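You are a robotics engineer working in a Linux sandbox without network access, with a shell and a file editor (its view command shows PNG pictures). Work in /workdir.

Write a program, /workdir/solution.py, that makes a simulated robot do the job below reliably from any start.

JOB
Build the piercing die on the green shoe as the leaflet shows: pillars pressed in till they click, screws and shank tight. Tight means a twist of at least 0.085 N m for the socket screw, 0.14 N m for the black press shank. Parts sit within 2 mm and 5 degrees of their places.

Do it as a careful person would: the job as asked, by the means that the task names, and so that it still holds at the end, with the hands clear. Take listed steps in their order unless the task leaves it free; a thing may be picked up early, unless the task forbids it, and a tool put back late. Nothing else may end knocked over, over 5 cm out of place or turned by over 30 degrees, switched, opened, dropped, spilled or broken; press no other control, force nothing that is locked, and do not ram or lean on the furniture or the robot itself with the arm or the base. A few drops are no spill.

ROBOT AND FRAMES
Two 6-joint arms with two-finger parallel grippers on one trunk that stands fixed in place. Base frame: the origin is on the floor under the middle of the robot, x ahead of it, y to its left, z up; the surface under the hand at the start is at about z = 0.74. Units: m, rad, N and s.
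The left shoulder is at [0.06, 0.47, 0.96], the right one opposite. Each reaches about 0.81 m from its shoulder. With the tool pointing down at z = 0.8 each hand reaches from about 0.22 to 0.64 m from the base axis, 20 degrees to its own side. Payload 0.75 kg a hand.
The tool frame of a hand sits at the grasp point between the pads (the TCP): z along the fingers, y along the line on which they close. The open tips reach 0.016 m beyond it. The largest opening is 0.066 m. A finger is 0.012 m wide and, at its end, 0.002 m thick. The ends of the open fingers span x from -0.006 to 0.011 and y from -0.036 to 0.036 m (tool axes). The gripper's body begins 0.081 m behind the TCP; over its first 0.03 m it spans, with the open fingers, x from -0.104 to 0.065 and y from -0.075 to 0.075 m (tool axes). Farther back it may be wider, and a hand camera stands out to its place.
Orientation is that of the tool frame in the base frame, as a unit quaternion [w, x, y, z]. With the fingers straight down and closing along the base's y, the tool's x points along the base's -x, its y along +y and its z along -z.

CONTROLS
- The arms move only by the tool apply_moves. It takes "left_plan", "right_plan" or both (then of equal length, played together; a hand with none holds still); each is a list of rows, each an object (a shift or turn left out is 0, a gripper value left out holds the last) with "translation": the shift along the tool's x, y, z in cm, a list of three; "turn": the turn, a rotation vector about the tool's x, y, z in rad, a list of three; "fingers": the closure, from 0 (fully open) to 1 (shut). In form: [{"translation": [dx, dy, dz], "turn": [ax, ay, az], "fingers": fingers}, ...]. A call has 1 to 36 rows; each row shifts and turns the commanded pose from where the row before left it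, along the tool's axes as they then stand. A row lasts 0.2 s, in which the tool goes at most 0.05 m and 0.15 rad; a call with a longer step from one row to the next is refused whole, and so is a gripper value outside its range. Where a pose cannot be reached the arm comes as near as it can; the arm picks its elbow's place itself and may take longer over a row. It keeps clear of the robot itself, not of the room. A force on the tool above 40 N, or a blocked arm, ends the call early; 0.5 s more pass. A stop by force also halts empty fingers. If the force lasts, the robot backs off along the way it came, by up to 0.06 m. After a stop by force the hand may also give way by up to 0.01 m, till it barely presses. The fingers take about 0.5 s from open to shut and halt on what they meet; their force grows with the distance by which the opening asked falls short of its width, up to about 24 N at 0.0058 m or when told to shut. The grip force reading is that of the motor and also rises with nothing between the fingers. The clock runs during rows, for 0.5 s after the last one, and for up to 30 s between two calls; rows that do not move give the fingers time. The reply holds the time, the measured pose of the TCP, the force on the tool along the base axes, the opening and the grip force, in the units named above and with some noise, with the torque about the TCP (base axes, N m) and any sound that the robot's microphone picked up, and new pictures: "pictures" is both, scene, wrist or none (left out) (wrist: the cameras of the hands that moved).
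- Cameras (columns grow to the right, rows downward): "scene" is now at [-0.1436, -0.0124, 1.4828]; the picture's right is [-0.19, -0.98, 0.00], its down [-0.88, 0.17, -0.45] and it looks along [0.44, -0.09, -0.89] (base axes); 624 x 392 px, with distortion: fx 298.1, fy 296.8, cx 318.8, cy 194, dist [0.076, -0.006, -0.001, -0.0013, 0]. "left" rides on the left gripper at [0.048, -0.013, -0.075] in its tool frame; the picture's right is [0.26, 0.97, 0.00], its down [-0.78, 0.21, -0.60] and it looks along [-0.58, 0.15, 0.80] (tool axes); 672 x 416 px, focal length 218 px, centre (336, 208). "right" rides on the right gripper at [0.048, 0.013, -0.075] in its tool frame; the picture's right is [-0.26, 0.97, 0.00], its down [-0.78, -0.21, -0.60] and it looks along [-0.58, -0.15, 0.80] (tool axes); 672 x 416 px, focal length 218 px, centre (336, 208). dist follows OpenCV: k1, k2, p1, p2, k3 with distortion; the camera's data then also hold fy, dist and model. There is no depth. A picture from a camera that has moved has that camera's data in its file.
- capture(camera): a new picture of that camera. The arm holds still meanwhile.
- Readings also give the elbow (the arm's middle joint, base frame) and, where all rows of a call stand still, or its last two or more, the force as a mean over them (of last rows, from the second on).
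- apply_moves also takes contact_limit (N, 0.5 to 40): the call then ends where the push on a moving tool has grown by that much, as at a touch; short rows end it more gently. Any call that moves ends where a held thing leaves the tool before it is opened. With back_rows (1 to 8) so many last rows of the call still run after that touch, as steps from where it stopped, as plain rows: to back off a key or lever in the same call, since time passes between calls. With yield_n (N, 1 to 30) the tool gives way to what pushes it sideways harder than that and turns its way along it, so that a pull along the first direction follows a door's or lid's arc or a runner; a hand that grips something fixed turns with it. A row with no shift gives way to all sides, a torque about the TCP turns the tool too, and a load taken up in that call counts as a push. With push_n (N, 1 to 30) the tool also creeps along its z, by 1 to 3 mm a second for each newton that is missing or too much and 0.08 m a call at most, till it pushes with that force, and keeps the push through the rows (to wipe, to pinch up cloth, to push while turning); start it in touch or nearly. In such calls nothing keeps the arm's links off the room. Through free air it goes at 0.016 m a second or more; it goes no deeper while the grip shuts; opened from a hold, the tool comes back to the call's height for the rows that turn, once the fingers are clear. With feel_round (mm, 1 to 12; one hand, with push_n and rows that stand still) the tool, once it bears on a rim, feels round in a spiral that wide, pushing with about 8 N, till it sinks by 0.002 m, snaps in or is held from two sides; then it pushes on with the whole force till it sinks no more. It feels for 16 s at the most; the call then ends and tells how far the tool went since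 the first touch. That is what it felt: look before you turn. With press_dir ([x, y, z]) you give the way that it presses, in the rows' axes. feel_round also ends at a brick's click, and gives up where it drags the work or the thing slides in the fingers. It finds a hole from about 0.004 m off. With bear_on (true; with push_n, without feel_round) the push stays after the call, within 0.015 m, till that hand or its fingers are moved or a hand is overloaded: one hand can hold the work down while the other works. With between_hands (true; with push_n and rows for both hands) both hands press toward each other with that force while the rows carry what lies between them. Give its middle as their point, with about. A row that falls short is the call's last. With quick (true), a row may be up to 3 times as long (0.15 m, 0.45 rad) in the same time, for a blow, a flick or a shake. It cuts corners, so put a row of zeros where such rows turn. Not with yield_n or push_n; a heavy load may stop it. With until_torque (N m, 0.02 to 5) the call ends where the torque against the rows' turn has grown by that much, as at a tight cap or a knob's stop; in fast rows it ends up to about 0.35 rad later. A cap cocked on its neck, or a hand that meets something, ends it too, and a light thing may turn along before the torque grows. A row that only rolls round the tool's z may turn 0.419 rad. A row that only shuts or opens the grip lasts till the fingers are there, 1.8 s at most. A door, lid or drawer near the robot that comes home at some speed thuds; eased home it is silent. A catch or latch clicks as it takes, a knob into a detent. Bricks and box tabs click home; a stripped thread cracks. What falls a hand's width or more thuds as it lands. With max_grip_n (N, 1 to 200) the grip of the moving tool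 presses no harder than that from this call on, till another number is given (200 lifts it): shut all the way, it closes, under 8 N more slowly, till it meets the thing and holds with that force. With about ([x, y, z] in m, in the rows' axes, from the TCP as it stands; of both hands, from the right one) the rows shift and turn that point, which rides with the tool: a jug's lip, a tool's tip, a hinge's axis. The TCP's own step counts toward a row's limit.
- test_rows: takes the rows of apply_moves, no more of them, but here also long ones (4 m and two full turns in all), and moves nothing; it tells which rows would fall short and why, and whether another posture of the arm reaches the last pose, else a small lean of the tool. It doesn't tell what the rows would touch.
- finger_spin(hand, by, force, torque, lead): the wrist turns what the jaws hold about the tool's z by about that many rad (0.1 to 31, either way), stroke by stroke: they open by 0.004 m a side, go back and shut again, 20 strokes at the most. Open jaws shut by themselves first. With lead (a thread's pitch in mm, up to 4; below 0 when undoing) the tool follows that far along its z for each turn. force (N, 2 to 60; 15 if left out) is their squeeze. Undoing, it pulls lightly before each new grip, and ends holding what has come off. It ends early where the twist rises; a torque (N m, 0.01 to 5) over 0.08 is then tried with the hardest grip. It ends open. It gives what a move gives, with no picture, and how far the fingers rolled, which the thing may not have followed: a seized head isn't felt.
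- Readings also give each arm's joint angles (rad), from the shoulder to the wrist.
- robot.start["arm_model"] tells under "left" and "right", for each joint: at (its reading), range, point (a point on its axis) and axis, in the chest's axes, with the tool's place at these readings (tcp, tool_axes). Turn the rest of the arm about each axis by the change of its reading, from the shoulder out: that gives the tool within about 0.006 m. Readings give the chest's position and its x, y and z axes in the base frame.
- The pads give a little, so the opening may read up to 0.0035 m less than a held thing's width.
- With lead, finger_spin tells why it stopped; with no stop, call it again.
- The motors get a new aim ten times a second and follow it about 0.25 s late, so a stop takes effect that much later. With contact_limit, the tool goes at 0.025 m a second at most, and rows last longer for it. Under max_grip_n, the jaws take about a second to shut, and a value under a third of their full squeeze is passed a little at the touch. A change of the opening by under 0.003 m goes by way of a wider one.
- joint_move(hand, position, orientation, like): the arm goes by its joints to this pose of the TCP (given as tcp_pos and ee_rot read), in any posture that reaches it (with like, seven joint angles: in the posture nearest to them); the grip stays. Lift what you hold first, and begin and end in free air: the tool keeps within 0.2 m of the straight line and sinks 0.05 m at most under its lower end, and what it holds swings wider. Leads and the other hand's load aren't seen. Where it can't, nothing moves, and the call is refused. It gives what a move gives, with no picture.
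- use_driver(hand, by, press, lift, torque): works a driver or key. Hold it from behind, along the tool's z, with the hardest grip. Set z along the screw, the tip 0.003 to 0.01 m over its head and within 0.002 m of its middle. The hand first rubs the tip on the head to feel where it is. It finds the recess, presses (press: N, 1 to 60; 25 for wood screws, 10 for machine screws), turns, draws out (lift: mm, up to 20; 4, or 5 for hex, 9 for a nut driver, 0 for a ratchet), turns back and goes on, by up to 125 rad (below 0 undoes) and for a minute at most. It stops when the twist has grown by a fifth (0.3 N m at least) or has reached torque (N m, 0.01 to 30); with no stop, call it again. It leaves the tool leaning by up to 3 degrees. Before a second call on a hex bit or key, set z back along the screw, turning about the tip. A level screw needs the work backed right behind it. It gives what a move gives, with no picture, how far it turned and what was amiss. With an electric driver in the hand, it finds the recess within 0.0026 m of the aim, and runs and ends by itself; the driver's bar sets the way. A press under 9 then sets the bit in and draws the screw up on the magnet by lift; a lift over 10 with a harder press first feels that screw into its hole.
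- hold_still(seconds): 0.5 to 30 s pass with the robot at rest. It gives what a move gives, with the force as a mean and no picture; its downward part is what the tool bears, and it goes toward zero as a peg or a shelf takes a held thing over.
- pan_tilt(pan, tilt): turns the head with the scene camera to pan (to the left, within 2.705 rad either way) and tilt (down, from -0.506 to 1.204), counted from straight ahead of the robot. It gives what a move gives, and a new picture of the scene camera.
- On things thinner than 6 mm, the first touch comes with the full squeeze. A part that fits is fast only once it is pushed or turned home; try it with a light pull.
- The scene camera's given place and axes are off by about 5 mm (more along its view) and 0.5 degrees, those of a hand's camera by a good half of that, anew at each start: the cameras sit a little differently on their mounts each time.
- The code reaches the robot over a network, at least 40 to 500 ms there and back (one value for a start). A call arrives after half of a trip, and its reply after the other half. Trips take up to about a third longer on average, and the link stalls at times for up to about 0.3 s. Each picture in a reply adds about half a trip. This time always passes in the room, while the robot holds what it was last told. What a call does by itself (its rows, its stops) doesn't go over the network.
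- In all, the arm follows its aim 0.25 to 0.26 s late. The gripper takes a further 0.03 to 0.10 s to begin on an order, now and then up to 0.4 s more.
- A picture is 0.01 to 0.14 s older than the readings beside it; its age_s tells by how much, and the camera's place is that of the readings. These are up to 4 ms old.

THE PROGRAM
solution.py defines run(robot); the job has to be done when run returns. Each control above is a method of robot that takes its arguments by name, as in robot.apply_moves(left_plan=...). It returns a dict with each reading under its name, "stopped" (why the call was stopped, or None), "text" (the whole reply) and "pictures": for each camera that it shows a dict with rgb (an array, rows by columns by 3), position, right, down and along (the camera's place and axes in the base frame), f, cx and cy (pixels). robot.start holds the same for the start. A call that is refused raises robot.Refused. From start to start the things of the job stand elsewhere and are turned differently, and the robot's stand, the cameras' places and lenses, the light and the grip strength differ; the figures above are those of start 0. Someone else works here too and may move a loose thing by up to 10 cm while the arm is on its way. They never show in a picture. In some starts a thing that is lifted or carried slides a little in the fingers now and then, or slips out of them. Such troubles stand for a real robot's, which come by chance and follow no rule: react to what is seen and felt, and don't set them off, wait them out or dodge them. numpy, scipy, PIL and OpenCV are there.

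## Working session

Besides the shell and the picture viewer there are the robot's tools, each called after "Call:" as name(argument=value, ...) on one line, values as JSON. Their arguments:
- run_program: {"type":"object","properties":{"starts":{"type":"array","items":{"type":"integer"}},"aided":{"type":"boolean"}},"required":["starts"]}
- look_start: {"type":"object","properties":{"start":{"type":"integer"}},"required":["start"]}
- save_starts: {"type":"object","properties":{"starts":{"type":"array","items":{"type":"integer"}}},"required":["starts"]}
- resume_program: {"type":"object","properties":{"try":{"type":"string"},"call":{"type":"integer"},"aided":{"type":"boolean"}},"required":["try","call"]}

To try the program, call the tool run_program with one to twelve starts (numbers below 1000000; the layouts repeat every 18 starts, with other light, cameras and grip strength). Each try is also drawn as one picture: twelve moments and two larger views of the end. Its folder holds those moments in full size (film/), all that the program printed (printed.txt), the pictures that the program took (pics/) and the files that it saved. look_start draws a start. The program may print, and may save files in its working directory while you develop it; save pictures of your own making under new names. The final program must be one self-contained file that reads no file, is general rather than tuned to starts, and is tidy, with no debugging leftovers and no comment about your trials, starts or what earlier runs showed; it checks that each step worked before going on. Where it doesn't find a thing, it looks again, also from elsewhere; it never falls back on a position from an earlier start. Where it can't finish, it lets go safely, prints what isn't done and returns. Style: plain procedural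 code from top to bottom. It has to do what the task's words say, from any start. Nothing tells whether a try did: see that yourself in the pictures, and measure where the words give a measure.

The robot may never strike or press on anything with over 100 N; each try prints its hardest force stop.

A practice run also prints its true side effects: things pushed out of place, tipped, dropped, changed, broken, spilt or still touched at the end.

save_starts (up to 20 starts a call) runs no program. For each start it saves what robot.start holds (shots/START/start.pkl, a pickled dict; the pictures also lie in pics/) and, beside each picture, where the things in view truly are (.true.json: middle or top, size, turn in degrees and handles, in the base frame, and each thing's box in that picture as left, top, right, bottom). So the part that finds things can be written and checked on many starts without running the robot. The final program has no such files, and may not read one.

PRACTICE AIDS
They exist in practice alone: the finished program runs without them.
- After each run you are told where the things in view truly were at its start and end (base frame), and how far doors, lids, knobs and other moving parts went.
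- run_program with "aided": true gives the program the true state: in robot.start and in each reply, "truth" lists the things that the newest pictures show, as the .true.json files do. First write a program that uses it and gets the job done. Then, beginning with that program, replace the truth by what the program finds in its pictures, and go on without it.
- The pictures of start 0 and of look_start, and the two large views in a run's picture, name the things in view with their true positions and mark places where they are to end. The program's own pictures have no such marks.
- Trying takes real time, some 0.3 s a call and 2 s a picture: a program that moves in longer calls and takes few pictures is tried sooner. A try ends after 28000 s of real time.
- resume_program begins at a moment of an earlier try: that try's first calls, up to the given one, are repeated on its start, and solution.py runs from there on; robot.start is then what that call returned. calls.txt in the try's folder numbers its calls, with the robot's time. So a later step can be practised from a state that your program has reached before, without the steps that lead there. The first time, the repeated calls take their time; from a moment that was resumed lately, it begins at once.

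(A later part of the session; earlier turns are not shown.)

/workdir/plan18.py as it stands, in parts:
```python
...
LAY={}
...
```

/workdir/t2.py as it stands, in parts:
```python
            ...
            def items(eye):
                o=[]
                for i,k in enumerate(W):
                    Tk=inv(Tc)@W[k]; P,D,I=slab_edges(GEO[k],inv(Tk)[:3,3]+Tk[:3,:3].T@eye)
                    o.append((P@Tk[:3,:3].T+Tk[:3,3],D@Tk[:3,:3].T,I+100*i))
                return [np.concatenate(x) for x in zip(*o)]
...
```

```bash
cd /workdir; cat src/f_plan.py src/g_hands.py
```

```text
# ---------------------------------------------------------------- planning

BLOCKED = 100
# Height of the grip above the part's foot, its depth between the pads and the part's width there, in mm.
GRIPS = {"die plate": (6.7, 5, 56), "stripper": (6.7, 5, 56), "punch plate": (6.7, 5, 42), "blue plate": (6.7, 5, 42),
         "screw": (31, 5, 10), "pillar": (60, 12, 16), "spring": (36, 8, 26), "punch": (51.5, 5.5, 13), "shank": (38, 10, 25)}


def box_points(low, high, step):
    axes = [np.linspace(a, b, (b - a) // step + 2) for a, b in zip(low, high)]
    grid = np.stack(np.meshgrid(*axes), -1).reshape(-1, 3)
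    return grid[((grid == low) | (grid == high)).any(1)] * MM


BODY = np.vstack([box_points((-17, -75, -104), (17, 75, -81), 10), box_points((32, -30, -102), (70, 30, -66), 10),
                  box_points((-106, -36, -150), (-50, 36, -98), 14), box_points((-35, -35, -235), (35, 35, -100), 24)])
WEDGE = np.array([(x, y, 16 - back) for back in range(0, 89, 6) for y in (0, min(2 + 0.42 * back, 26))
                  for x in np.linspace(max(-5 - 0.33 * back, -27), min(8 + 0.27 * back, 27), 5)]) * MM
SLEEVE = np.array([(0, 0, -40), (30, 0, -20), (-30, 0, -20), (0, 30, -20), (0, -30, -20)]) * MM


def hand_points(hand, T, opening):
    """Points on the hand and the forearm, and the room that each of them should be given."""
    finger = WEDGE + [0, opening / 2, 0]
    points = np.vstack([BODY, finger, finger * [1, -1, 1]])
    forearm = SHOULDER[hand] + np.linspace(0.65, 1, 9)[:, None, None] * wrist_of(hand, T) + SLEEVE
    room = np.clip(0.002 + 0.2 * (0.016 - points[:, 2]), 0, 0.016)
    return np.vstack([carry(T, points), *forearm]), np.r_[room, np.full(45, 0.016)]


def body_points(thing):
    x, y, z = (thing["size"] / MM * [0.5, 0.5, 1]).round().astype(int)
    return box_points((-x, -y, 0), (x, y, z), 12)


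def crowding(points, room, ignore=()):
    """A cost for how little of their room the table and the things on it leave these points."""
    shares = [((points[:, 2] - TABLE) / room).min()]
    low, high = points.min(0) - room.max(), points.max(0) + room.max()
    for name, thing in things.items():
        corners = carry(thing["T"], thing["hull"])
        if name not in ignore and (corners.min(0) < high).all() and (corners.max(0) > low).all():
            near = points[:, 2] - room < corners[:, 2].max()
            shares.append((distance(thing, points[near]) / room[near]).min(initial=1))
    shares = np.clip(shares, -1, 1)
    return (8 * (1 - shares) ** 2 + BLOCKED * (shares < 0.25)).sum()


def grasp_pose(point, yaw, lean, depth):
    """The tool's pose with a point in the middle of the pads, at a depth behind their tips."""
    return tool_pose(point, yaw, lean) @ pose((-0.0015, 0, depth - 0.016))


def grasps(name):
    """The tool's poses in a part's frame for holding it, each with a cost."""
    height, depth, width = np.array(GRIPS[kind_of(name)]) * MM
    if "sections" not in things[name]:
        return [(grasp_pose((0, 0, height + 0.1 * MM * abs(lean)), 0, lean * DEG, depth), (lean / 20) ** 2)
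                for lean in range(-15, 31, 5)]
    found = []
    for lean in np.arange(-140, 141, 5) * DEG:
        cost = min((lean / 0.7) ** 2, 3)
        found.append((grasp_pose((0, 0, height), 0, lean, depth), cost))
        if abs(lean) > 0.6:
            over_table = (width / 2 - 0.0013 - 0.0065 * abs(np.cos(lean))) / abs(np.sin(lean))
            if over_table < depth:
                found.append((grasp_pose((0, 0, height), 0, lean, over_table), cost + 4))
    return found


def opening_for(name):
    return min(OPEN, (GRIPS[kind_of(name)][2] + 16) * MM)


def stand_off(name):
    """The tool's step back from a grasp that takes the fingers clear of the part."""
    return pose((0, 0, GRIPS[kind_of(name)][0] * MM - things[name]["size"][2] - 0.04))


def entry_at(name, T):
    """How far a part at T has to rise to come free of all holes and pins."""
    feet = carry(T, [(x, y, 0) for x, y, _ in things[name].get("holes", [(0, 0, 0)])])
    rises = np.arange(0.0005, 0.1, 0.0005)
    points = feet + rises[:, None, None] * [0, 0, 1]
    inside = [(distance(other, points) < 0).any(1) for key, other in things.items() if key not in (name, "handle", "leaflet")]
    return rises[np.any(inside, 0)].max(initial=0)


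def stances(name, T, hands=HANDS):
    """For each hand and grasp, the least cost of taking a part from T or putting it there, and the spin that gives it."""
    spins = np.arange(24) * np.pi / 12 if "sections" in things[name] and abs(T[2, 2]) > 0.9 else (0, np.pi)
    back, rise, opening, found = stand_off(name), entry_at(name, T) + 0.02, opening_for(name), {}
    for number, (grasp, cost) in enumerate(grasps(name)):
        tools = [(spin, T @ about_z(spin) @ grasp) for spin in spins]
        for hand in hands:
            options = [(max(strain(hand, P) for P in (G, G @ back, raised(G, rise))), spin, G)
                       for spin, G in tools if G[2, 2] < -0.3 and strain(hand, G) < 12]
            best = BLOCKED
            for awkward, spin, G in sorted(options, key=lambda option: option[0]):
                total = awkward
                for P in (G, G @ back, raised(G, rise)):
                    if total < best:
                        total = max(total, awkward + crowding(*hand_points(hand, P, opening), [name]))
                if total < best:
                    best, found[hand, number] = total, (total + cost / 2, spin)
    return found


def transfer(name, here, there):
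    """The cheapest way to carry a part between two places, from the stances at both."""
    ways = [dict(cost=here[key][0] + there[key][0], hand=key[0], number=key[1], spins=(here[key][1], there[key][1]))
            for key in here if key in there]
    way = min(ways, key=lambda way: way["cost"], default=dict(cost=np.inf, number=0))
    return dict(way, name=name, grasp=grasps(name)[way["number"]][0])


def spare_spot(name, hand):
    """The freest place on the table within a hand's easy reach, away from the shoe's lane."""
    spots = np.array([(x, y, TABLE + 0.005) for x in np.arange(0.24, 0.6, 0.01) for y in np.arange(-0.6, 0.6, 0.01)])
    gaps = np.min([distance(thing, spots) for key, thing in things.items() if key != name], 0) - things[name]["size"][0] / 2
    reach = np.hypot(*(spots - SHOULDER[hand])[:, :2].T)
    merit = np.minimum(gaps, 0.07) - 0.3 * np.maximum(abs(reach - 0.38) - 0.08, 0) - 0.02 * abs(reach - 0.38)
    merit -= 0.5 * np.maximum(0.22 - abs(spots[:, 1] - things["shoe"]["T"][1, 3]), 0)
    return next(spots[index, :2] for index in np.argsort(-merit) if on_table(spots[index], 0.05))


def detour(name, here, goal=None):
    """The cheapest way to set a part down on a spare spot, counting the way on from there to its goal."""
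    thing, best = things[name], dict(cost=np.inf)
    spots = {hand: spare_spot(name, hand) for hand in {key[0] for key in here}}
    for hand, spot in spots.items():
        if "sections" in thing:
            rests = [(lying(thing, spot, yaw), 5) for yaw in np.arange(12) * np.pi / 6]
            rests[:0] = [] if kind_of(name) == "punch" else [(pose((*spot, TABLE)), 0)]
        else:
            rests = [(about_z(yaw, (*spot, TABLE)), 0) for yaw in np.arange(4) * np.pi / 4]
        for T, cost in rests:
            if cost < best["cost"]:
                there = stances(name, T, [hand])
                way = transfer(name, here, there)
                way["cost"] += cost + (0 if goal is None else transfer(name, there, goal)["cost"])
                best = min(best, dict(way, target=T), key=lambda way: way["cost"])
    return best


def route(hand, T):
    """Joint readings up from here and across to a pose above T, by the lowest way that is clear; and that pose."""
    start, arm, best = tool_now(hand), arms[hand], (np.inf,)
    share = np.linspace(0, 1, 17)[:, None]
    for extra in (0, 0.02, 0.04, 0.06, 0.08, 0.11, 0.14, 0.18):
        height = max(start[2, 3], T[2, 3]) + extra
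        A, B = raised(start, height - start[2, 3]), raised(T, height - T[2, 3])
        for bend in (0, 0.5):
            across = (1 - share) * inverse(hand, A) + share * inverse(hand, B)
            across = np.clip(across + bend * np.sin(np.pi * share) * [0, -0.5, 1, 0, -0.5, 0], JOINT_LOW, JOINT_HIGH)
            cost = 8 * extra + bend
            for q in across:
                if cost < best[0]:
                    tool = forward(hand, q + arm["offset"])[0]
                    points = hand_points(hand, tool, arm["opening"])[0]
                    if arm["held"]:
                        points = np.vstack([points, carry(tool @ arm["grip"], body_points(things[arm["held"]]))])
                    cost += crowding(points, np.full(len(points), 0.028), [arm["held"]]) / 2
            if cost < best[0]:
                best = cost, A, across, B
    _, A, across, B = best
    return straight(hand, start, A) + paced(across), B


# ---------------------------------------------------------------- fine moves and looks

PARK = {hand: tool_pose((0.25, 0.48 * SIDE[hand], 1.03), 0, 0) for hand in HANDS}
# Where the left hand looks from (x, y, z, yaw, lean); the right one mirrors it.
OUTLOOKS = [(0.27, 0.30, 1.00, 0, 0), (0.35, 0.27, 0.93, -90, 0), (0.40, 0.28, 0.98, 0, 5), (0.50, 0.28, 0.99, 0, 20),
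            (0.48, 0.10, 0.98, -10, 25), (0.45, 0.10, 0.93, -70, 35), (0.38, 0.02, 0.93, -90, 10), (0.38, 0.08, 0.97, 0, 12),
            (0.33, 0.15, 0.93, 20, 30), (0.36, 0.15, 0.93, 80, 0), (0.29, 0.06, 0.97, 0, 0), (0.36, 0.12, 0.93, -50, -15)]


def view_in(reply, hand):
    picture = reply["pictures"][hand]
    return dict(hand=hand, q=arms[hand]["q"].copy(), opening=arms[hand]["opening"], rgb=picture["rgb"], f=picture["f"],
                centre=np.array([picture["cx"], picture["cy"]]) - 0.5, table=np.log([150, 145, 115.0]))


def stay(hand, rows=1, **options):
    return follow({hand: [arms[hand]["q"]] * rows}, touching=True, **options)


def look(hand):
    return view_in(stay(hand, pictures="wrist"), hand)


def settle(hand, T, tolerance):
    """Take out what the joints' friction has left of the way to T. Returns the distance that remains."""
    for _ in range(3):
        error = twist(inv(tool_now(hand)) @ T)
        if np.linalg.norm(error[:3]) < tolerance and np.linalg.norm(error[3:]) < 0.012 or np.linalg.norm(error[:3]) > 0.02:
            break
        follow({hand: [inverse(hand, T)]}, relax=True)
    return np.linalg.norm((tool_now(hand) - T)[:3, 3])


def travel(hand, T, fingers=None):
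    """Go to T over everything that stands between; the fingers take their opening before the way down."""
    for _ in range(3):
        path, above = route(hand, T)
        if not follow({hand: path})["cut"] and not follow({hand: straight(hand, above, T)}, True, fingers=fingers)["cut"]:
            return
    raise Trouble(f"the way of the {hand} arm is blocked")


def park(but=None):
    for hand in HANDS:
        if hand != but and np.linalg.norm((tool_now(hand) - PARK[hand])[:3, 3]) > 0.05:
            travel(hand, PARK[hand])


def survey(again):
    """Pictures of the whole table from both hands. Each time again they are taken from other places."""
    dx, dy, dz = [(0, 0, 0), (-0.03, 0.04, 0.01), (0, -0.04, 0.03)][again % 3]
    views = []
    for hand in HANDS:
        park()
        for x, y, z, yaw, lean in OUTLOOKS:
            T = tool_pose((x + dx, (y + dy) * SIDE[hand], z + dz), yaw * DEG * SIDE[hand], lean * DEG)
            path = paced([arms[hand]["q"], inverse(hand, T)])
            views.append(view_in(follow({hand: path}, True, fingers=OPEN, pictures="wrist"), hand))
    park()
    return views


def refit(view, thing, spread):
    """Take a thing's pose from a close view, if that shows it."""
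    result = fit(view, thing, spread)
    if result["score"] > 0.48:
        thing["T"] = result["T"]
    return result["score"] > 0.48


def refit_die(view, shift=1.5, yaw=0.6):
    seen = die()
    if refit(view, seen, spread_of(shift, 0.5, 0.15, yaw)):
        move_die(seen["T"])
        return True
    return False


def refit_held(view):
    """Measure how the part sits in the fingers. It can slide along the pads and swivel between them."""
    arm = arms[view["hand"]]
    thing, G = things[arm["held"]], inv(arm["grip"])
    lever = np.block([[G[:3, :3], np.cross(G[:3, 3], G[:3, :3].T).T], [np.zeros((3, 3)), G[:3, :3]]])
    for slide, swivel in ((2, 3), (6, 10)):
        if refit(view, thing, lever @ np.diag(np.r_[np.r_[slide, 1, slide] * MM, np.r_[1, swivel, 1] * DEG] ** 2) @ lever.T):
            arm["grip"] = inv(tool_now(view["hand"])) @ thing["T"]
            return


def wrist_step(hand, point, shift, yaw=0.0):
    """Joint readings that shift a point of the tool sideways and turn it about the vertical, by the wrist alone."""
    T, J = forward(hand, arms[hand]["q"] + arms[hand]["offset"])
    slide = J[:3, 3:] + np.cross(J[3:, 3:].T, point - T[:3, 3]).T
    A = np.vstack([slide[:2], 0.06 * J[5, 3:]])
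    step = np.linalg.solve(A.T @ A + 0.008 ** 2 * np.eye(3), A.T @ np.r_[shift[:2], 0.06 * yaw])
    return arms[hand]["q"] + np.r_[0, 0, 0, step]


def bearing(hand, point):
    return np.arctan2(point[1] - SHOULDER[hand][1], point[0] - SHOULDER[hand][0])


def wrapped(angle):
    return (angle + np.pi) % (2 * np.pi) - np.pi


def sunk(hand, q, depth):
    """Joint readings lower by depth through the shoulder alone, which presses without twisting the hand."""
    return q + [0, depth / np.hypot(*(tool_now(hand)[:2, 3] - SHOULDER[hand][:2])), 0, 0, 0, 0]


def off_aim(hand, aim):
    """Where the foot of the held part is, and the shift and turn that it lacks to its aim."""
    thing = things[arms[hand]["held"]]
    yaw = 0.0 if "sections" in thing else wrapped(heading(aim) - heading(thing["T"]))
    return thing["T"][:3, 3], aim[:2, 3] - thing["T"][:2, 3], yaw


def trim(hand, aim, tries=2):
    for _ in range(tries):
        foot, shift, yaw = off_aim(hand, aim)
        if np.hypot(*shift) + 0.06 * abs(yaw) < 0.7 * MM:
            break
        follow({hand: [wrist_step(hand, foot, shift, yaw)]}, touching=True)


def stir(hand, aim, reach, press, turns=3):
    """Rub the held part round its aim in a growing spiral while bearing on it lightly."""
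    foot, shift, yaw = off_aim(hand, aim)
    sway = 0.0 if "sections" in things[arms[hand]["held"]] else min(reach / 0.2, 0.7 * DEG)
    start, path = random.uniform(0, 2 * np.pi), []
    for k in range(1, 6 * turns + 1):
        share, angle = k / (6 * turns), start + k * np.pi / 3
        circle = reach * share * np.array([np.cos(angle), np.sin(angle)])
        path.append(sunk(hand, wrist_step(hand, foot, shift + circle, yaw + sway * np.sqrt(share) * np.sin(1.4 * k)), press))
    path += [sunk(hand, wrist_step(hand, foot, shift, yaw), press)] * 2
    return follow({hand: path}, touching=True, rub=1.0)


def dip(hand, depth, **options):
    return follow({hand: [sunk(hand, arms[hand]["q"], depth * share) for share in (0.3, 0.65, 1)]}, touching=True, **options)
```

```bash
cd /workdir; cat src/h_carry.py src/i_job.py
```

```text
# ---------------------------------------------------------------- carrying a part

def holds(hand, name):
    return abs(arms[hand]["opening"] - (GRIPS[kind_of(name)][2] - 1) * MM) < 0.003


def withdraw(hand, opening, step):
    """Open the fingers and step back."""
    stay(hand, relax=True)
    arms[hand]["held"] = None
    move(hand, tool_now(hand) @ step, 0.4, touching=True, fingers=opening)
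    reset_command(hand, tool_now(hand))


def draw_out(hand, S):
    """Lift the held part clear of its place S; where it binds, stir it loose."""
    name = arms[hand]["held"]
    clear, line = S[2, 3] + entry_at(name, S) + 0.01, tool_now(hand)
    for _ in range(9):
        before = things[name]["T"][2, 3]
        if before > clear:
            return
        step = min(clear + 0.008 - before, 0.025)
        move(hand, raised(line, tool_now(hand)[2, 3] + step - line[2, 3]), 0.35, touching=True)
        if things[name]["T"][2, 3] < before + 0.3 * step:
            stir(hand, things[name]["T"], 0.001, -0.005, 1)
    raise Trouble(name + " does not come free")


def pick_up(way):
    name, hand, thing = way["name"], way["hand"], things[way["name"]]
    park(but=hand)
    thing["T"] = thing["T"] @ about_z(way["spins"][0])
    travel(hand, thing["T"] @ way["grasp"] @ stand_off(name), opening_for(name))
    if not refit(look(hand), thing, spread_of(3, 0.7, 0.3, 2, thing["T"])):
        raise Missing(name + " is no longer where it was")
    G, thing["home"] = thing["T"] @ way["grasp"], thing["T"]
    settle(hand, G @ stand_off(name), 3 * MM)
    move(hand, G, 0.4, relax=True)
    if settle(hand, G, 1 * MM) < 4 * MM:
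        stay(hand, fingers=0)
    if not holds(hand, name):
        withdraw(hand, opening_for(name), stand_off(name))
        raise Missing(name + " did not come between the fingers")
    arms[hand].update(held=name, grip=inv(tool_now(hand)) @ thing["T"])
    draw_out(hand, thing["home"])
    refit_held(look(hand))


def feed(hand, S, entry):
    """Lower the held part to S, stirring it wherever it catches. Returns how high above S it stays."""
    thing, grip = things[arms[hand]["held"]], arms[hand]["grip"]

    def height():
        return thing["T"][2, 3] - S[2, 3]

    move(hand, raised(S, entry + 0.003) @ inv(grip), 0.3)
    gap, out = max(height() - entry, 0), S[:2, 3] - SHOULDER[hand][:2]
    swing = out * gap * (SHOULDER[hand][2] - thing["T"][2, 3]) / (out @ out)
    trim(hand, pose((*swing, 0)) @ S)
    dip(hand, max(height() - entry, 0) + 0.004)
    caught, stirs, line = height() > entry - 0.002, 0, None
    while height() > 0.0012 and stirs < 4:
        if caught:
            stirs += 1
            press = 0.0025 + 0.0015 * stirs * (line is not None)
            stir(hand, thing["T"] if height() < entry - 0.0015 else S, 0.001 + 0.001 * stirs, press, 2 + stirs)
        before = height()
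        if before < entry - 0.005:
            line = tool_now(hand) if line is None else line
            step = min(before + 0.002, 0.012)
            move(hand, raised(line, tool_now(hand)[2, 3] - step - line[2, 3]), 0.25, touching=True)
        else:
            step = min(before + 0.002, 0.004)
            dip(hand, step)
        caught = before - height() < 0.4 * min(step, before)
        stirs *= before - height() < 0.006
    return height()


def press_home(hand):
    """Press the held pillar until it clicks."""
    thing = things[arms[hand]["held"]]
    for depth in (0.008, 0.012, 0.016, 0.02, 0.02):
        if thing.get("clicked"):
            break
        dip(hand, depth)
        if depth > 0.015 and not thing.get("clicked"):
            stir(hand, thing["T"], 0.002, 0.012, 2)
    return thing.get("clicked", False)


def set_down(hand, target, on_die):
    """Put the held part at a target, given on the die or on the table, let go and see where it is."""
    name = arms[hand]["held"]
    thing = things[name]

    def place():
        return things["shoe"]["T"] @ target if on_die else target

    for _ in range(4):
        entry = entry_at(name, place())
        hover = raised(place(), entry + 0.02) @ inv(arms[hand]["grip"])
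        if strain(hand, hover) + crowding(*hand_points(hand, hover, arms[hand]["opening"]), [name]) > BLOCKED:
            raise Trouble(name + " has turned too far in the fingers")
        travel(hand, hover)
        view = look(hand)
        refit_held(view)
        if on_die:
            refit_die(view)
        if feed(hand, place(), entry) < 0.003 and (kind_of(name) != "pillar" or not on_die or press_home(hand)):
            break
        draw_out(hand, place())
    else:
        raise Trouble(name + " does not go in")
    withdraw(hand, opening_for(name), stand_off(name))
    thing["T"], view = place(), look(hand)
    if on_die:
        refit_die(view)
        thing["T"] = place()
    if not refit(view, thing, spread_of(0.7 if on_die else 2, 4 if on_die else 0.7, 1, 1, thing["T"])):
        raise Missing(name + " is not seen where it was put")


def put_back():
    for hand, arm in arms.items():
        if arm["held"]:
            set_down(hand, things[arm["held"]]["home"], False)


def look_for(name, places, again):
    """Find a part anew: at the places where it may have stayed, else anywhere on the table."""
    views, thing = survey(again), things.pop(name)
    move_die(locate(views, die(), things["shoe"]["T"], spread_of(3, 0.5, 0.2, 1.5))[0])
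    found = [locate(views, thing, T, spread_of(3, 3, 2, 3, T), 5) for T in places]
    thing["T"], score = max(found, key=lambda entry: entry[1])
    try:
        if score < 0.62:
            find(views, [name])
            thing["T"] = things[name]["T"]
    finally:
        things[name] = thing


def off_seat(name, seat):
    """How far a part is above its seat on the die; infinite where it is not over that seat."""
    error = inv(things["shoe"]["T"] @ seat) @ things[name]["T"]
    askew = 0 if "sections" in things[name] else abs(error[1, 0])
    if np.hypot(*error[:2, 3]) > 0.002 or error[2, 2] < np.cos(3.5 * DEG) or askew > 0.04 or error[2, 3] < -0.003:
        return np.inf
    return error[2, 3] if kind_of(name) != "pillar" or things[name].get("clicked") else np.inf


def best_way(name, target):
    """The way to carry a part to a target on the die: directly where that suits a hand, else by a spare spot."""
    here = stances(name, things[name]["T"])
    goal = None if target is None else stances(name, things["shoe"]["T"] @ target)
    way = dict(transfer(name, here, goal or {}), target=target, on_die=True)
    if way["cost"] > 14:
        other = detour(name, here, goal)
        if other["cost"] + 6 < way["cost"]:
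            way = dict(other, on_die=False)
    if way["cost"] == np.inf:
        raise Missing("no hand can get at " + name)
    return way


def bring(name, seat=None, early=0.0):
    """Bring a part to its seat on the die, letting go of it early above that; with no seat, to a spare spot."""
    places, lost = [things[name]["T"]], 0
    for _ in range(9):
        try:
            if lost:
                look_for(name, places, lost - 1)
                lost = 0
            put_back()
            if seat is not None and off_seat(name, seat) < 0.0018 + early * (kind_of(name) in THREADS):
                return
            way = best_way(name, None if seat is None else raised(seat, early))
            target = way["target"] @ about_z(way["spins"][1])
            places = [things[name]["T"], things["shoe"]["T"] @ target if way["on_die"] else target]
            pick_up(way)
            set_down(way["hand"], target, way["on_die"])
            if seat is None:
                return
        except Trouble as trouble:
            print(trouble)
            lost += bool(lost) or isinstance(trouble, Missing)
    raise Trouble(name + " could not be put in its place")


# ---------------------------------------------------------------- screwing

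# Pitch and depth of the grip on the head (mm), and the twist to be read at the wrist (N m), friction included.
THREADS = {"screw": (1.0, 5, 0.16), "shank": (1.25, 12, 0.28)}
STROKE = 2.6


def roll(hand, angle, press=0.0, **options):
    """Turn the last joint alone, to an angle counted the way that tightens."""
    q, end = sunk(hand, arms[hand]["q"], press), -SIDE[hand] * angle
    angles = np.linspace(q[5], end, int(abs(end - q[5]) / 0.4) + 2)
    return follow({hand: [np.r_[q[:5], a] for a in angles]}, touching=True, **options)


def rolled(hand):
    return -SIDE[hand] * arms[hand]["q"][5]


def centre_on(hand, point):
    """Bring the middle between the fingertips to a point, from above."""
    def tips():
        return carry(tool_now(hand), (0, 0, 0.016))

    if tips()[2] < point[2] - 0.0012:
        move(hand, raised(tool_now(hand), 0.004), touching=True)
    for _ in range(2):
        if tips()[2] > point[2] + 0.0006:
            dip(hand, tips()[2] - point[2])
        if np.hypot(*(point - tips())[:2]) > 0.001:
            follow({hand: [wrist_step(hand, tips(), point - tips())]}, touching=True)


def tighten(hand, name, tight):
    """Turn on in short steps, bearing down so that the pads stay on the head. Returns whether the twist was reached."""
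    dip(hand, 0.003)
    twists = []
    stay(hand, fingers=0)
    while holds(hand, name) and len(twists) < 12:
        twists.append(roll(hand, rolled(hand) + 0.22, 0.004)[hand + "_wrist_torque"][2])
        if twists[-1] >= tight or len(twists) > 4 and min(twists[-4:]) > 0.72 * tight:
            return True
    return False


def screw_down(name, seat):
    """Turn a part that stands in its thread down to its seat and tighten it. Returns whether that worked."""
    thing, (pitch, depth, tight) = things[name], THREADS[kind_of(name)]
    opening = (GRIPS[kind_of(name)][2] + 8) * MM

    def tips(height):
        return carry(things["shoe"]["T"] @ seat, (0, 0, thing["size"][2] - depth * MM + height))

    def upright(hand, height):
        return tool_pose(tips(height + 0.016), bearing(hand, tips(0)) + STROKE, 0)

    hand = min(HANDS, key=lambda hand: np.linalg.norm(wrist_of(hand, upright(hand, 0))))
    above, done = off_seat(name, seat), False
    park(but=hand)
    travel(hand, upright(hand, above + depth * MM + 0.02), opening)
    refit_die(look(hand))
    move(hand, upright(hand, above + 0.002), 0.3)
    for _ in range(20):
        centre_on(hand, tips(max(above - 0.002, 0)))
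        met = roll(hand, STROKE, fingers=0, until_torque=0.3 * tight)["stopped"]
        held = holds(hand, name)
        above -= held * pitch * MM * (rolled(hand) + STROKE) / (2 * np.pi)
        roll(hand, -STROKE, fingers=opening)
        if met and held and above < 0.003:
            centre_on(hand, tips(0))
            done = tighten(hand, name, tight)
            if not done:
                roll(hand, -STROKE, fingers=opening)
        if done or above < -0.004:
            break
    withdraw(hand, opening, stand_off(name))
    view = look(hand)
    refit_die(view)
    thing["T"] = things["shoe"]["T"] @ seat
    return refit(view, thing, spread_of(0.5, 3, 0.7, 0.01)) and off_seat(name, seat) < 0.0015 and done


# ---------------------------------------------------------------- sliding the die

WORK_X = 0.345      # with the shoe this near, a hand can stand upright over each of its threads
SHARES = np.linspace(0, 1, 7)


def loose_parts():
    return [name for names in SMALL_PARTS for name in names if "seat" not in things[name]]


def lane(shift):
    """Points that the shoe passes through on its way."""
    body = carry(things["shoe"]["T"], body_points(things["shoe"]))
    return np.vstack([body + share * shift for share in np.linspace(0, 1, 11)])


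def work_shift():
    """The shift that brings the shoe into good reach of both arms, between the things that stay."""
    x, y = things["shoe"]["T"][:2, 3]

    def cost(shift):
        points = lane(shift) + [0, 0, 0.016]
        return crowding(points, np.full(len(points), 0.015), loose_parts() + ["shoe", "dowel 1", "dowel 2"]) + 30 * abs(y + shift[1] - 0.02)

    return min((np.array([WORK_X - x, aside, 0]) for aside in np.linspace(-0.03, 0.03, 13)), key=cost)


def handhold(hand, point, depth, opening, shift):
    """The tool's pose at a point of the die that suits a hand best all along the die's way."""
    ignore = loose_parts() + [name for name, thing in things.items() if "seat" in thing]
    point = carry(things["shoe"]["T"], np.array(point) * MM)

    def cost(T):
        poses = [pose(share * shift) @ T for share in SHARES]
        return max(strain(hand, P) + crowding(*hand_points(hand, P, opening), ignore) for P in poses) + 8 * (1 + T[2, 2])

    return min((grasp_pose(point, bearing(hand, point) * share, lean * DEG, depth)
                for lean in range(30, 61, 5) for share in (0.6, 0.8, 1)), key=cost)


def slide_die(handholds, shift, gap):
    """Move both hands by a shift, the die following them after a gap; then see where it has got to."""
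    count = int(np.linalg.norm(shift) / 0.003) + 1
    for shares in np.array_split(np.arange(1, count + 1) / count, count // 15 + 1):
        paths = {hand: [inverse(hand, pose(share * shift) @ T) for share in shares] for hand, T in handholds.items()}
        if follow(paths, touching=True)["cut"] or not gap and min(arm["opening"] for arm in arms.values()) < 0.003:
            break
    moved = np.mean([(tool_now(hand) - T)[:3, 3] for hand, T in handholds.items()], 0)
    move_die(pose(moved * max(1 - gap / np.linalg.norm(moved), 0)) @ things["shoe"]["T"])
    for hand in HANDS:
        withdraw(hand, 0 if gap else 0.026, pose((0, 0, -0.06)))
    views = [view_in(stay(hand, fingers=OPEN, pictures="wrist"), hand) for hand in HANDS]
    if not all([refit_die(view, 4, 2) for view in views]):
        move_die(locate(survey(0), die(), things["shoe"]["T"], spread_of(15, 0.5, 0.2, 6))[0])


def dowel_holds(shift):
    return {hand: handhold(hand, (x, y, 36), 0.005, 0.026, shift) for hand, (x, y) in zip(HANDS, DOWELS)}


def in_the_way(shift):
    """The loose parts that the shoe or the hands would come near while drawing it."""
    hands = np.vstack([hand_points(hand, pose(share * shift) @ T, 0.026)[0]
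                       for hand, T in dowel_holds(shift).items() for share in SHARES])
    start, passed, found = lane(0 * shift), lane(shift), []
    for name in loose_parts():
        gap = distance(things[name], passed).min()
        if gap < 0.015 or gap < min(0.03, distance(things[name], start).min() - 0.003) or distance(things[name], hands).min() < 0.012:
            found.append(name)
    return sorted(found, key=lambda name: -things[name]["size"][2])


def draw_near():
    """Clear the shoe's lane and draw the shoe toward the robot by its two dowels."""
    shift = work_shift()
    goal = things["shoe"]["T"][:3, 3] + shift
    for _ in range(8):
        blocking = in_the_way(shift)
        if blocking:
            bring(blocking[0])
            continue
        handholds = dowel_holds(shift)
        for hand, T in handholds.items():
            travel(hand, T @ pose((0, 0, -0.045)), 0.026)
            before = things["shoe"]["T"]
            refit_die(look(hand), 2.5, 1)
            handholds[hand] = T = things["shoe"]["T"] @ inv(before) @ T
            move(hand, T, 0.4, relax=True)
            settle(hand, T, 1.5 * MM)
            stay(hand, fingers=0)
        slide_die(handholds, shift, 0)
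        shift = goal - things["shoe"]["T"][:3, 3]
        if np.linalg.norm(shift) < 0.015:
            return
    raise Trouble("the shoe could not be drawn near")


def push_back(home):
    """Push the die back to where the shoe stood, with the shut fingers against its near face."""
    for _ in range(4):
        shift = (home - things["shoe"]["T"])[:3, 3]
        if shift[0] < 0.015:
            break
        shift *= 1 + 0.012 / shift[0]
        handholds = {hand: handhold(hand, (-80 * SIDE[hand], -62, 12), 0, 0, shift) for hand in HANDS}
        for hand, T in handholds.items():
            travel(hand, T @ pose((0, 0, -0.03)), 0)
            move(hand, T, 0.4, relax=True)
            settle(hand, T, 2 * MM)
        slide_die(handholds, shift, 0.01)
    if np.linalg.norm((home - things["shoe"]["T"])[:3, 3]) > 0.045:
        raise Trouble("the die does not go back to its place")


# ---------------------------------------------------------------- the job

# The leaflet's steps: the kind of part, its seat on the shoe, and how far above that the fingers let go of it (mm).
STEPS = ([("die plate", (0, 0, 22), 0), ("stripper", (0, 0, 33), 0)]
         + [("screw", (x, y, 15), 6) for x, y in SCREW_HOLES]
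         + [("pillar", (x, y, 5.5), 0) for x, y in PILLAR_HOLES[::-1]]
         + [("spring", (x, y, 27), 0) for x, y in PILLAR_HOLES]
         + [("punch plate", (0, 0, 73), 0)]
         + [("punch", (x, y, 34), 7) for x, y in PUNCH_HOLES[::-1]]
         + [("blue plate", (0, 0, 88), 0), ("shank", (0, 0, 88.5), 8)])


def start_up(robot):
    link["robot"] = robot
    things.clear()
    add_thing("base", pose((-0.01, 0, TABLE)))
    for hand in HANDS:
        arms[hand] = dict(offset=np.zeros(6), mount=CAMERA[hand], held=None)
    for hand in sorted(HANDS, key=lambda hand: -SIDE[hand] * robot.start[hand + "_tcp_pos"][1]):
        reset_command(hand, PARK[hand])


def map_everything():
    stages = [map_shoe, map_table, map_plates, map_rack, map_block, map_small_parts]
    for again in range(4):
        views = survey(again)
        try:
            while stages:
                stages[0](views)
                stages.pop(0)
            return
        except Trouble as trouble:
            print(trouble)
    raise Trouble("not everything was found")


def do_step(kind, seat, early):
    """Put the handiest part of a kind on its seat, and screw it down if it has a thread."""
    seat, early = seat_at(*seat), early * MM
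    names = [name for name, thing in things.items() if kind_of(name) == kind and "seat" not in thing]
    if len(names) > 1:
        goal = stances(names[0], things["shoe"]["T"] @ raised(seat, early))
        names.sort(key=lambda name: transfer(name, stances(name, things[name]["T"]), goal)["cost"])
    for _ in range(3):
        bring(names[0], seat, early)
        if kind not in THREADS or screw_down(names[0], seat):
            join_die(names[0], seat)
            return
    raise Trouble(names[0] + " does not get tight")


def let_go():
    """Set down whatever is still held: where it came from or, failing that, right below."""
    try:
        put_back()
    except Trouble:
        for hand, arm in arms.items():
            if arm["held"]:
                foot = things[arm["held"]]["T"][2, 3]
                move(hand, raised(tool_now(hand), TABLE - foot), 0.3, touching=True, contact_limit=15)
                withdraw(hand, opening_for(arm["held"]), stand_off(arm["held"]))


def run(robot):
    steps, home = list(STEPS), None
    try:
        start_up(robot)
        map_everything()
        home = things["shoe"]["T"]
        draw_near()
        while steps:
            do_step(*steps[0])
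            steps.pop(0)
    except (Trouble, robot.Refused) as trouble:
        print(f"Stopped: {trouble}. Not done: {', '.join(step[0] for step in steps)}.")
    for ending in (let_go, lambda: home is None or push_back(home), park):
        try:
            ending()
        except (Trouble, robot.Refused) as trouble:
            print(f"Not done: {trouble}.")
    if not steps:
        print("The die is built.")
```

```bash
cd /workdir; cat t24.py; cat dev.py; cat t15.py
```

```text
"""dry run of the planner on the found maps"""
from dev import *
def desc(w):
    if w['cost']==np.inf: return 'NONE'
    lean=np.arctan2(w['grasp'][0,2],-w['grasp'][2,2])/DEG; T=things[w['name']]['T']@about_z(w['spins'][0])@w['grasp']
    return '%s %s c%.1f lean %.0f'%(w['name'],w['hand'][0],w['cost'],lean)+('' if w.get('on_die') else ' -> %s%s'%(np.round(w['target'][:2,3],2),'' if w['target'][2,2]>.9 else ' lying'))
for st in [int(a) for a in sys.argv[1:]]:
    a,t,tt=pickle.load(open(f'v/found{st}.pkl','rb')); arms.update(a); things.clear(); things.update(t); table_top.update(tt); t0=time.process_time()
    for n in things: things[n].update({k:v for k,v in KINDS[kind_of(n)].items()})
    home=things['shoe']['T']; shift=work_shift(); H=dowel_holds(shift); out=[]
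    print('==',st,home[:2,3],'shift',shift[:2],[round(np.arccos(-T[2,2])/DEG) for T in H.values()],in_the_way(shift))
    try:
        for k in range(6):
            b=in_the_way(shift)
            if not b: break
            w=best_way(b[0],None); out.append(desc(w)); things[b[0]]['T']=w['target']
        move_die(pose(shift)@home)
        for kind,seat,early in STEPS:
            seat=seat_at(*seat); tg=raised(seat,early*MM); names=[n for n,t in things.items() if kind_of(n)==kind and 'seat' not in t]
            if len(names)>1:
                goal=stances(names[0],things['shoe']['T']@tg); names.sort(key=lambda n:transfer(n,stances(n,things[n]['T']),goal)['cost'])
            for k in range(3):
                w=best_way(names[0],tg); out.append(desc(w))
                if w['on_die']: break
                things[names[0]]['T']=w['target']
            join_die(names[0],seat)
        sh=(home-things['shoe']['T'])[:3,3]; out.append('push %s'%[round(np.arccos(-handhold(h,(-80*SIDE[h],-62,12),0,0,sh)[2,2])/DEG) for h in HANDS])
    except Trouble as e: out.append('TROUBLE %s'%e)
    print(' | '.join(out),'%.0fs'%(time.process_time()-t0))
import pickle,json,time,sys
import core as C
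from core import *
np.set_printoptions(precision=2,suppress=True,linewidth=200)
STARTS=[0,1,2,4,5,6,7,8,10,12,13,16]
def load(st):
    V=pickle.load(open(f'runs/012_start{st}/views.pkl','rb')); things.clear()
    for h in HANDS: arms[h]=dict(offset=np.zeros(6),held=None,mount=CAMERA[h].copy())
    for v in V: v.update(f=v['cam']['f'],centre=np.array([v['cam']['cx'],v['cam']['cy']])-.5,table=np.log([150,145,115.]))
    return V
def overlay(v,names=None,scale=1):
    im=cv2.resize(v['rgb'][...,::-1],None,fx=scale,fy=scale,interpolation=cv2.INTER_CUBIC); cam=camera_of(v); fr=free_pixels(v)
    for n,t in things.items():
        if names and n not in names: continue
        for p in visible_edges(v,t,inv(cam)@t['T'],fr)[0]: cv2.circle(im,tuple((((p+.5)*scale-.5)*8).astype(int)),4*(scale>1),(0,0,255) if t['colour']!='red' else (255,255,0),-1,shift=3)
    return im
def grid(ims,n):
    ims=ims+[ims[0]*0]*(-len(ims)%n); return np.vstack([np.hstack(ims[i:i+n]) for i in range(0,len(ims),n)])
from dev import *
from plan18 import LAY
oc=C.candidates; VERB='-v' in sys.argv
def cand(views,kind,way,floor):
    c=oc(views,kind,way,floor)
    if VERB or kind in('rack','block','shank','screw','spring'): print('   ',kind,way,' | '.join('%.0f %.0f s%.2f'%(*(T[:2,3]*1e3),s) for T,s in c))
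    return c
C.candidates=cand
ol=C.locate
def loc(views,thing,T,*a):
    r=ol(views,thing,T,*a)
    if VERB and ('members' in thing or thing is KINDS['block']): print('    loc',T[:2,3]*1e3,'%.0f'%(heading(T)/DEG),r[0][:2,3]*1e3,'%.0f'%(heading(r[0])/DEG),'%.2f'%r[1])
    return r
C.locate=loc
for st in [int(a) for a in sys.argv[1:] if a[0]!='-'] or STARTS:
    V=load(st); t0=time.process_time(); add_thing('base',pose((-.01,0,.74))); tt=[]
    try:
        for f in (map_shoe,map_table,map_plates,map_rack,map_block,map_small_parts): f(V); tt.append(time.process_time()-t0)
    except Trouble as e: print('TROUBLE',e)
    E={}
    for n,t in things.items():
        k={'punch':'piercing punch','stripper':'stripper','rack':'drilled'}.get(kind_of(n),kind_of(n))
        d=[centre_of(t)[:2]-x['centre'][:2] for x in LAY[st] if k in x['name']]
        if d: E[n]=min(d,key=np.linalg.norm)*1e3
    m=np.median(list(E.values()),0)
    print(st,np.round(tt,1),m,{n:np.round(e-m).tolist() for n,e in E.items() if np.linalg.norm(e-m)>3.5},table_top['rim'][:,0].min(0),table_top['rim'][:,0].max(0))
    print('   handle vs block %.0f'%((heading(things['handle']['T'])-heading(things['block']['T']))/DEG))
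    pickle.dump((arms,things,table_top),open(f'v/found{st}.pkl','wb'))
```

```bash
cd /workdir; cat xl.py | head -70; tail -5 runs/028*/calls.txt | cut -c1-200; ls runs/028*; python - <<'E'
from plan18 import LAY
for x in LAY[0]: print({k:v for k,v in x.items() if k in('name','centre','size','yaw_deg','turn','top')}, list(x.keys()))
E
```

```text
"""experiment helpers"""
import sys,pickle,time,os; sys.path.insert(0,'/workdir')
import core as C
from core import *
from scipy.spatial.transform import Rotation as Rot
from plan18 import LAY
np.set_printoptions(precision=2,suppress=True,linewidth=200)
class Wrap:
    def __init__(s,r,n=0): s.r=r; s.n=n; s.start=r.start; s.Refused=r.Refused; s.cmd={}; s.log=open('cmd.pkl','wb')
    def __getattr__(s,k):
        f=getattr(s.r,k)
        def g(**kw):
            r=f(**kw); s.n+=1; s.last=r
            for h in HANDS:
                if k=='joint_move' and kw['hand']==h:
                    w,x,y,z=kw['orientation']; T=np.eye(4); T[:3,:3]=Rot.from_quat([x,y,z,w]).as_matrix(); T[:3,3]=kw['position']; s.cmd[h]=T
                elif h+'_plan' in kw and h in s.cmd:
                    if r['stopped'] or 'out of reach' in r['text'] or 'push_n' in kw: del s.cmd[h]; continue
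                    for row in kw[h+'_plan']: s.cmd[h]=s.cmd[h]@pose(np.array(row.get('translation',[0,0,0]))/100,row.get('turn',[0,0,0]))
                elif kw.get('hand')==h: s.cmd.pop(h,0); continue
                else: continue
                pickle.dump(dict(n=s.n,hand=h,t=r['time_s'],cmd=inverse(h,s.cmd[h])+arms[h]['offset'],q=np.delete(r[h+'_joint angles'],2),pos=r[h+'_tcp_pos'],held=arms[h]['held'],lag=arms[h].get('lag'),ft=r[h+'_ft_force'],rows=len(kw.get(h+'_plan',[]))),s.log); s.log.flush()
            extra=[l for l in r['text'].split('\n') if not l.startswith(('left','right','time_s','chest','head pan','stops so far','stopped in')) and l.strip() and 'picture' not in l[:12]]
            if extra or r.get('stopped'): print('   #',s.n,k,r.get('stopped'),extra)
            return r
        return g
def begin(robot,st):
    C.robot=Wrap(robot); sys.stdout=open('out.txt','w',buffering=1)
    a,t=pickle.load(open(f'/workdir/v/calb{st}.pkl','rb')); arms.update(a)
    for n in t: add_thing(n,n,t[n]['T'])
    park={h:tool_pose((.25,.48*SIDE[h],1.03),0,0) for h in HANDS}
    for h in sorted(HANDS,key=lambda h:-SIDE[h]*robot.start[h+'_tcp_pos'][1]):
        r=C.robot.joint_move(hand=h,position=park[h][:3,3].tolist(),orientation=[0,0,1,0],like=np.insert(inverse(h,park[h])+arms[h]['offset'],2,0).tolist())
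    take_readings(r)
    for h in HANDS: arms[h]['lag']=inverse(h,park[h])+arms[h]['offset']-arms[h]['q']
def save(tag):
    pickle.dump((arms,things,C.robot.n),open(f'state_{tag}.pkl','wb')); print('== state',tag,'call',C.robot.n)
def resume(robot,tr,tag):
    sys.stdout=open('out.txt','w',buffering=1)
    a,t,n=pickle.load(open(f'/workdir/runs/{tr}/state_{tag}.pkl','rb')); arms.update(a); things.update(t); C.robot=Wrap(robot,n)
def six(d): return np.r_[d[:3]*1e3,d[3:]/DEG]
def snap(hand):
    v=look(hand); pickle.dump((v,arms,things),open(f'view_{C.robot.n}.pkl','wb')); v['n']=C.robot.n; return v
def refit(v,name,sp):
    r=fit(v,things[name],sp); print('   fit',v['n'],name,'%.2f'%r['score'],r['count'],six(twist(inv(things[name]['T'])@r['T'])))
    if r['score']>.4:
        things[name]['T']=r['T']; a=arms[v['hand']]
        if a['held']==name: a['grip']=inv(tool_now(v['hand']))@r['T']
    return r
def goto(hand,T,z=.95):
    A=tool_now(hand); A2=raised(A,max(0,z-A[2,3])); T2=raised(T,max(0,z-T[2,3]))
    p=straight(hand,A,A2); p+=paced([p[-1],inverse(hand,T2)])+straight(hand,T2,T)
    follow({hand:p},relax=True); settle(hand,T)
def park(hand): goto(hand,tool_pose((.25,.48*SIDE[hand],1.03),0,0))
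def grip(hand,name,**kw):
    r=stay(hand,1,fingers=0,**kw); arms[hand]['held']=name; arms[hand]['grip']=inv(tool_now(hand))@things[name]['T']
    print('   grip',name,r[hand+'_opening'],r[hand+'_gripper_force'])
def release(hand,w):
    arms[hand]['held']=None; stay(hand,1,fingers=w)
def ft(hand): return np.array(C.robot.last[hand+'_ft_force'])
def seed(st):
    d=things['shoe']['T'][:2,3]-[t for t in LAY[st] if 'shoe' in t['name']][0]['centre'][:2] if any('shoe' in t['name'] for t in LAY[st]) else np.zeros(2)
    for k in ('screw','pillar','spring','punch','shank'):
        for i,t in enumerate([t for t in LAY[st] if t['name'].endswith(k)]): add_thing(f'{k} {i}',k,pose((*(t['centre'][:2]+d),t['foot_top_z'][0])))
def sync(h):
    q=arms[h]['q']+friction_band(h,arms[h]['q'])[0]; T=forward(h,q)[0]; x,y,z,w=Rot.from_matrix(T[:3,:3]).as_quat()
    take_readings(C.robot.joint_move(hand=h,position=T[:3,3].tolist(),orientation=[w,x,y,z],like=np.insert(q,2,0).tolist())); arms[h]['lag']=q-arms[h]['q']
def gpose(p,yaw,lean,d=.005): return tool_pose(p,yaw,lean)@pose((-.0015,0,-.016+d))
def pick(h,n,height,lean,d=.005,w=.066,yaw=None,lift=.06,dofit=True,**kw):
    t=things[n]
287 568.8 s apply_moves
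288 570.0 s apply_moves
289 570.8 s apply_moves
290 578.9 s apply_moves
291 579.9 s apply_moves
calls.txt
cmd.pkl
film
film.png
out.txt
pics
printed.txt
solution.py
state_grey.pkl
state_pillar2.pkl
state_spring0.pkl
state_spring1.pkl
view_154.pkl
view_158.pkl
view_160.pkl
view_162.pkl
view_170.pkl
view_177.pkl
view_181.pkl
view_186.pkl
view_188.pkl
view_190.pkl
view_212.pkl
view_216.pkl
view_223.pkl
view_226.pkl
view_228.pkl
view_230.pkl
view_247.pkl
view_251.pkl
view_254.pkl
view_256.pkl
view_258.pkl
view_260.pkl
view_282.pkl
view_286.pkl
view_289.pkl
{'name': 'bright die plate', 'centre': [0.31, 0.206, 0.765], 'size': [0.132, 0.056, 0.011]} ['name', 'centre', 'size', 'yaw', 'tilt', 'foot_top_z', 'box']
{'name': 'black stripper plate', 'centre': [0.408, 0.226, 0.765], 'size': [0.132, 0.056, 0.01]} ['name', 'centre', 'size', 'yaw', 'tilt', 'foot_top_z', 'box']
{'name': 'red die spring', 'centre': [0.262, 0.067, 0.763], 'size': [0.026, 0.026, 0.046]} ['name', 'centre', 'size', 'yaw', 'tilt', 'foot_top_z']
{'name': 'red die spring', 'centre': [0.317, -0.069, 0.763], 'size': [0.026, 0.026, 0.046]} ['name', 'centre', 'size', 'yaw', 'tilt', 'foot_top_z', 'box']
{'name': 'piercing punch', 'centre': [0.526, 0.295, 0.777], 'size': [0.013, 0.013, 0.054]} ['name', 'centre', 'size', 'yaw', 'tilt', 'foot_top_z']
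{'name': 'piercing punch', 'centre': [0.515, 0.26, 0.777], 'size': [0.013, 0.013, 0.054]} ['name', 'centre', 'size', 'yaw', 'tilt', 'foot_top_z']
{'name': 'piercing punch', 'centre': [0.504, 0.226, 0.777], 'size': [0.013, 0.013, 0.054]} ['name', 'centre', 'size', 'yaw', 'tilt', 'foot_top_z']
{'name': 'piercing punch', 'centre': [0.493, 0.192, 0.777], 'size': [0.013, 0.013, 0.054]} ['name', 'centre', 'size', 'yaw', 'tilt', 'foot_top_z']
{'name': 'grey punch plate', 'centre': [0.261, -0.299, 0.765], 'size': [0.198, 0.042, 0.01]} ['name', 'centre', 'size', 'yaw', 'tilt', 'foot_top_z', 'box']
{'name': 'blue pressure plate', 'centre': [0.349, -0.282, 0.765], 'size': [0.198, 0.042, 0.01]} ['name', 'centre', 'size', 'yaw', 'tilt', 'foot_top_z', 'box']
{'name': 'guide pillar', 'centre': [0.557, 0.39, 0.819], 'size': [0.024, 0.024, 0.11]} ['name', 'centre', 'size', 'yaw', 'tilt', 'foot_top_z']
{'name': 'socket screw', 'centre': [0.489, -0.151, 0.757], 'size': [0.01, 0.01, 0.034]} ['name', 'centre', 'size', 'yaw', 'tilt', 'foot_top_z', 'box']
{'name': 'guide pillar', 'centre': [0.54, 0.337, 0.819], 'size': [0.024, 0.024, 0.11]} ['name', 'centre', 'size', 'yaw', 'tilt', 'foot_top_z']
{'name': 'socket screw', 'centre': [0.517, 0.127, 0.757], 'size': [0.01, 0.01, 0.034]} ['name', 'centre', 'size', 'yaw', 'tilt', 'foot_top_z']
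{'name': 'black press shank', 'centre': [0.553, -0.076, 0.765], 'size': [0.025, 0.025, 0.05]} ['name', 'centre', 'size', 'yaw', 'tilt', 'foot_top_z', 'box']
{'name': 'green die shoe', 'centre': [0.449, 0.0, 0.762], 'size': [0.208, 0.096, 0.044]} ['name', 'centre', 'size', 'yaw', 'tilt', 'foot_top_z', 'box']
```

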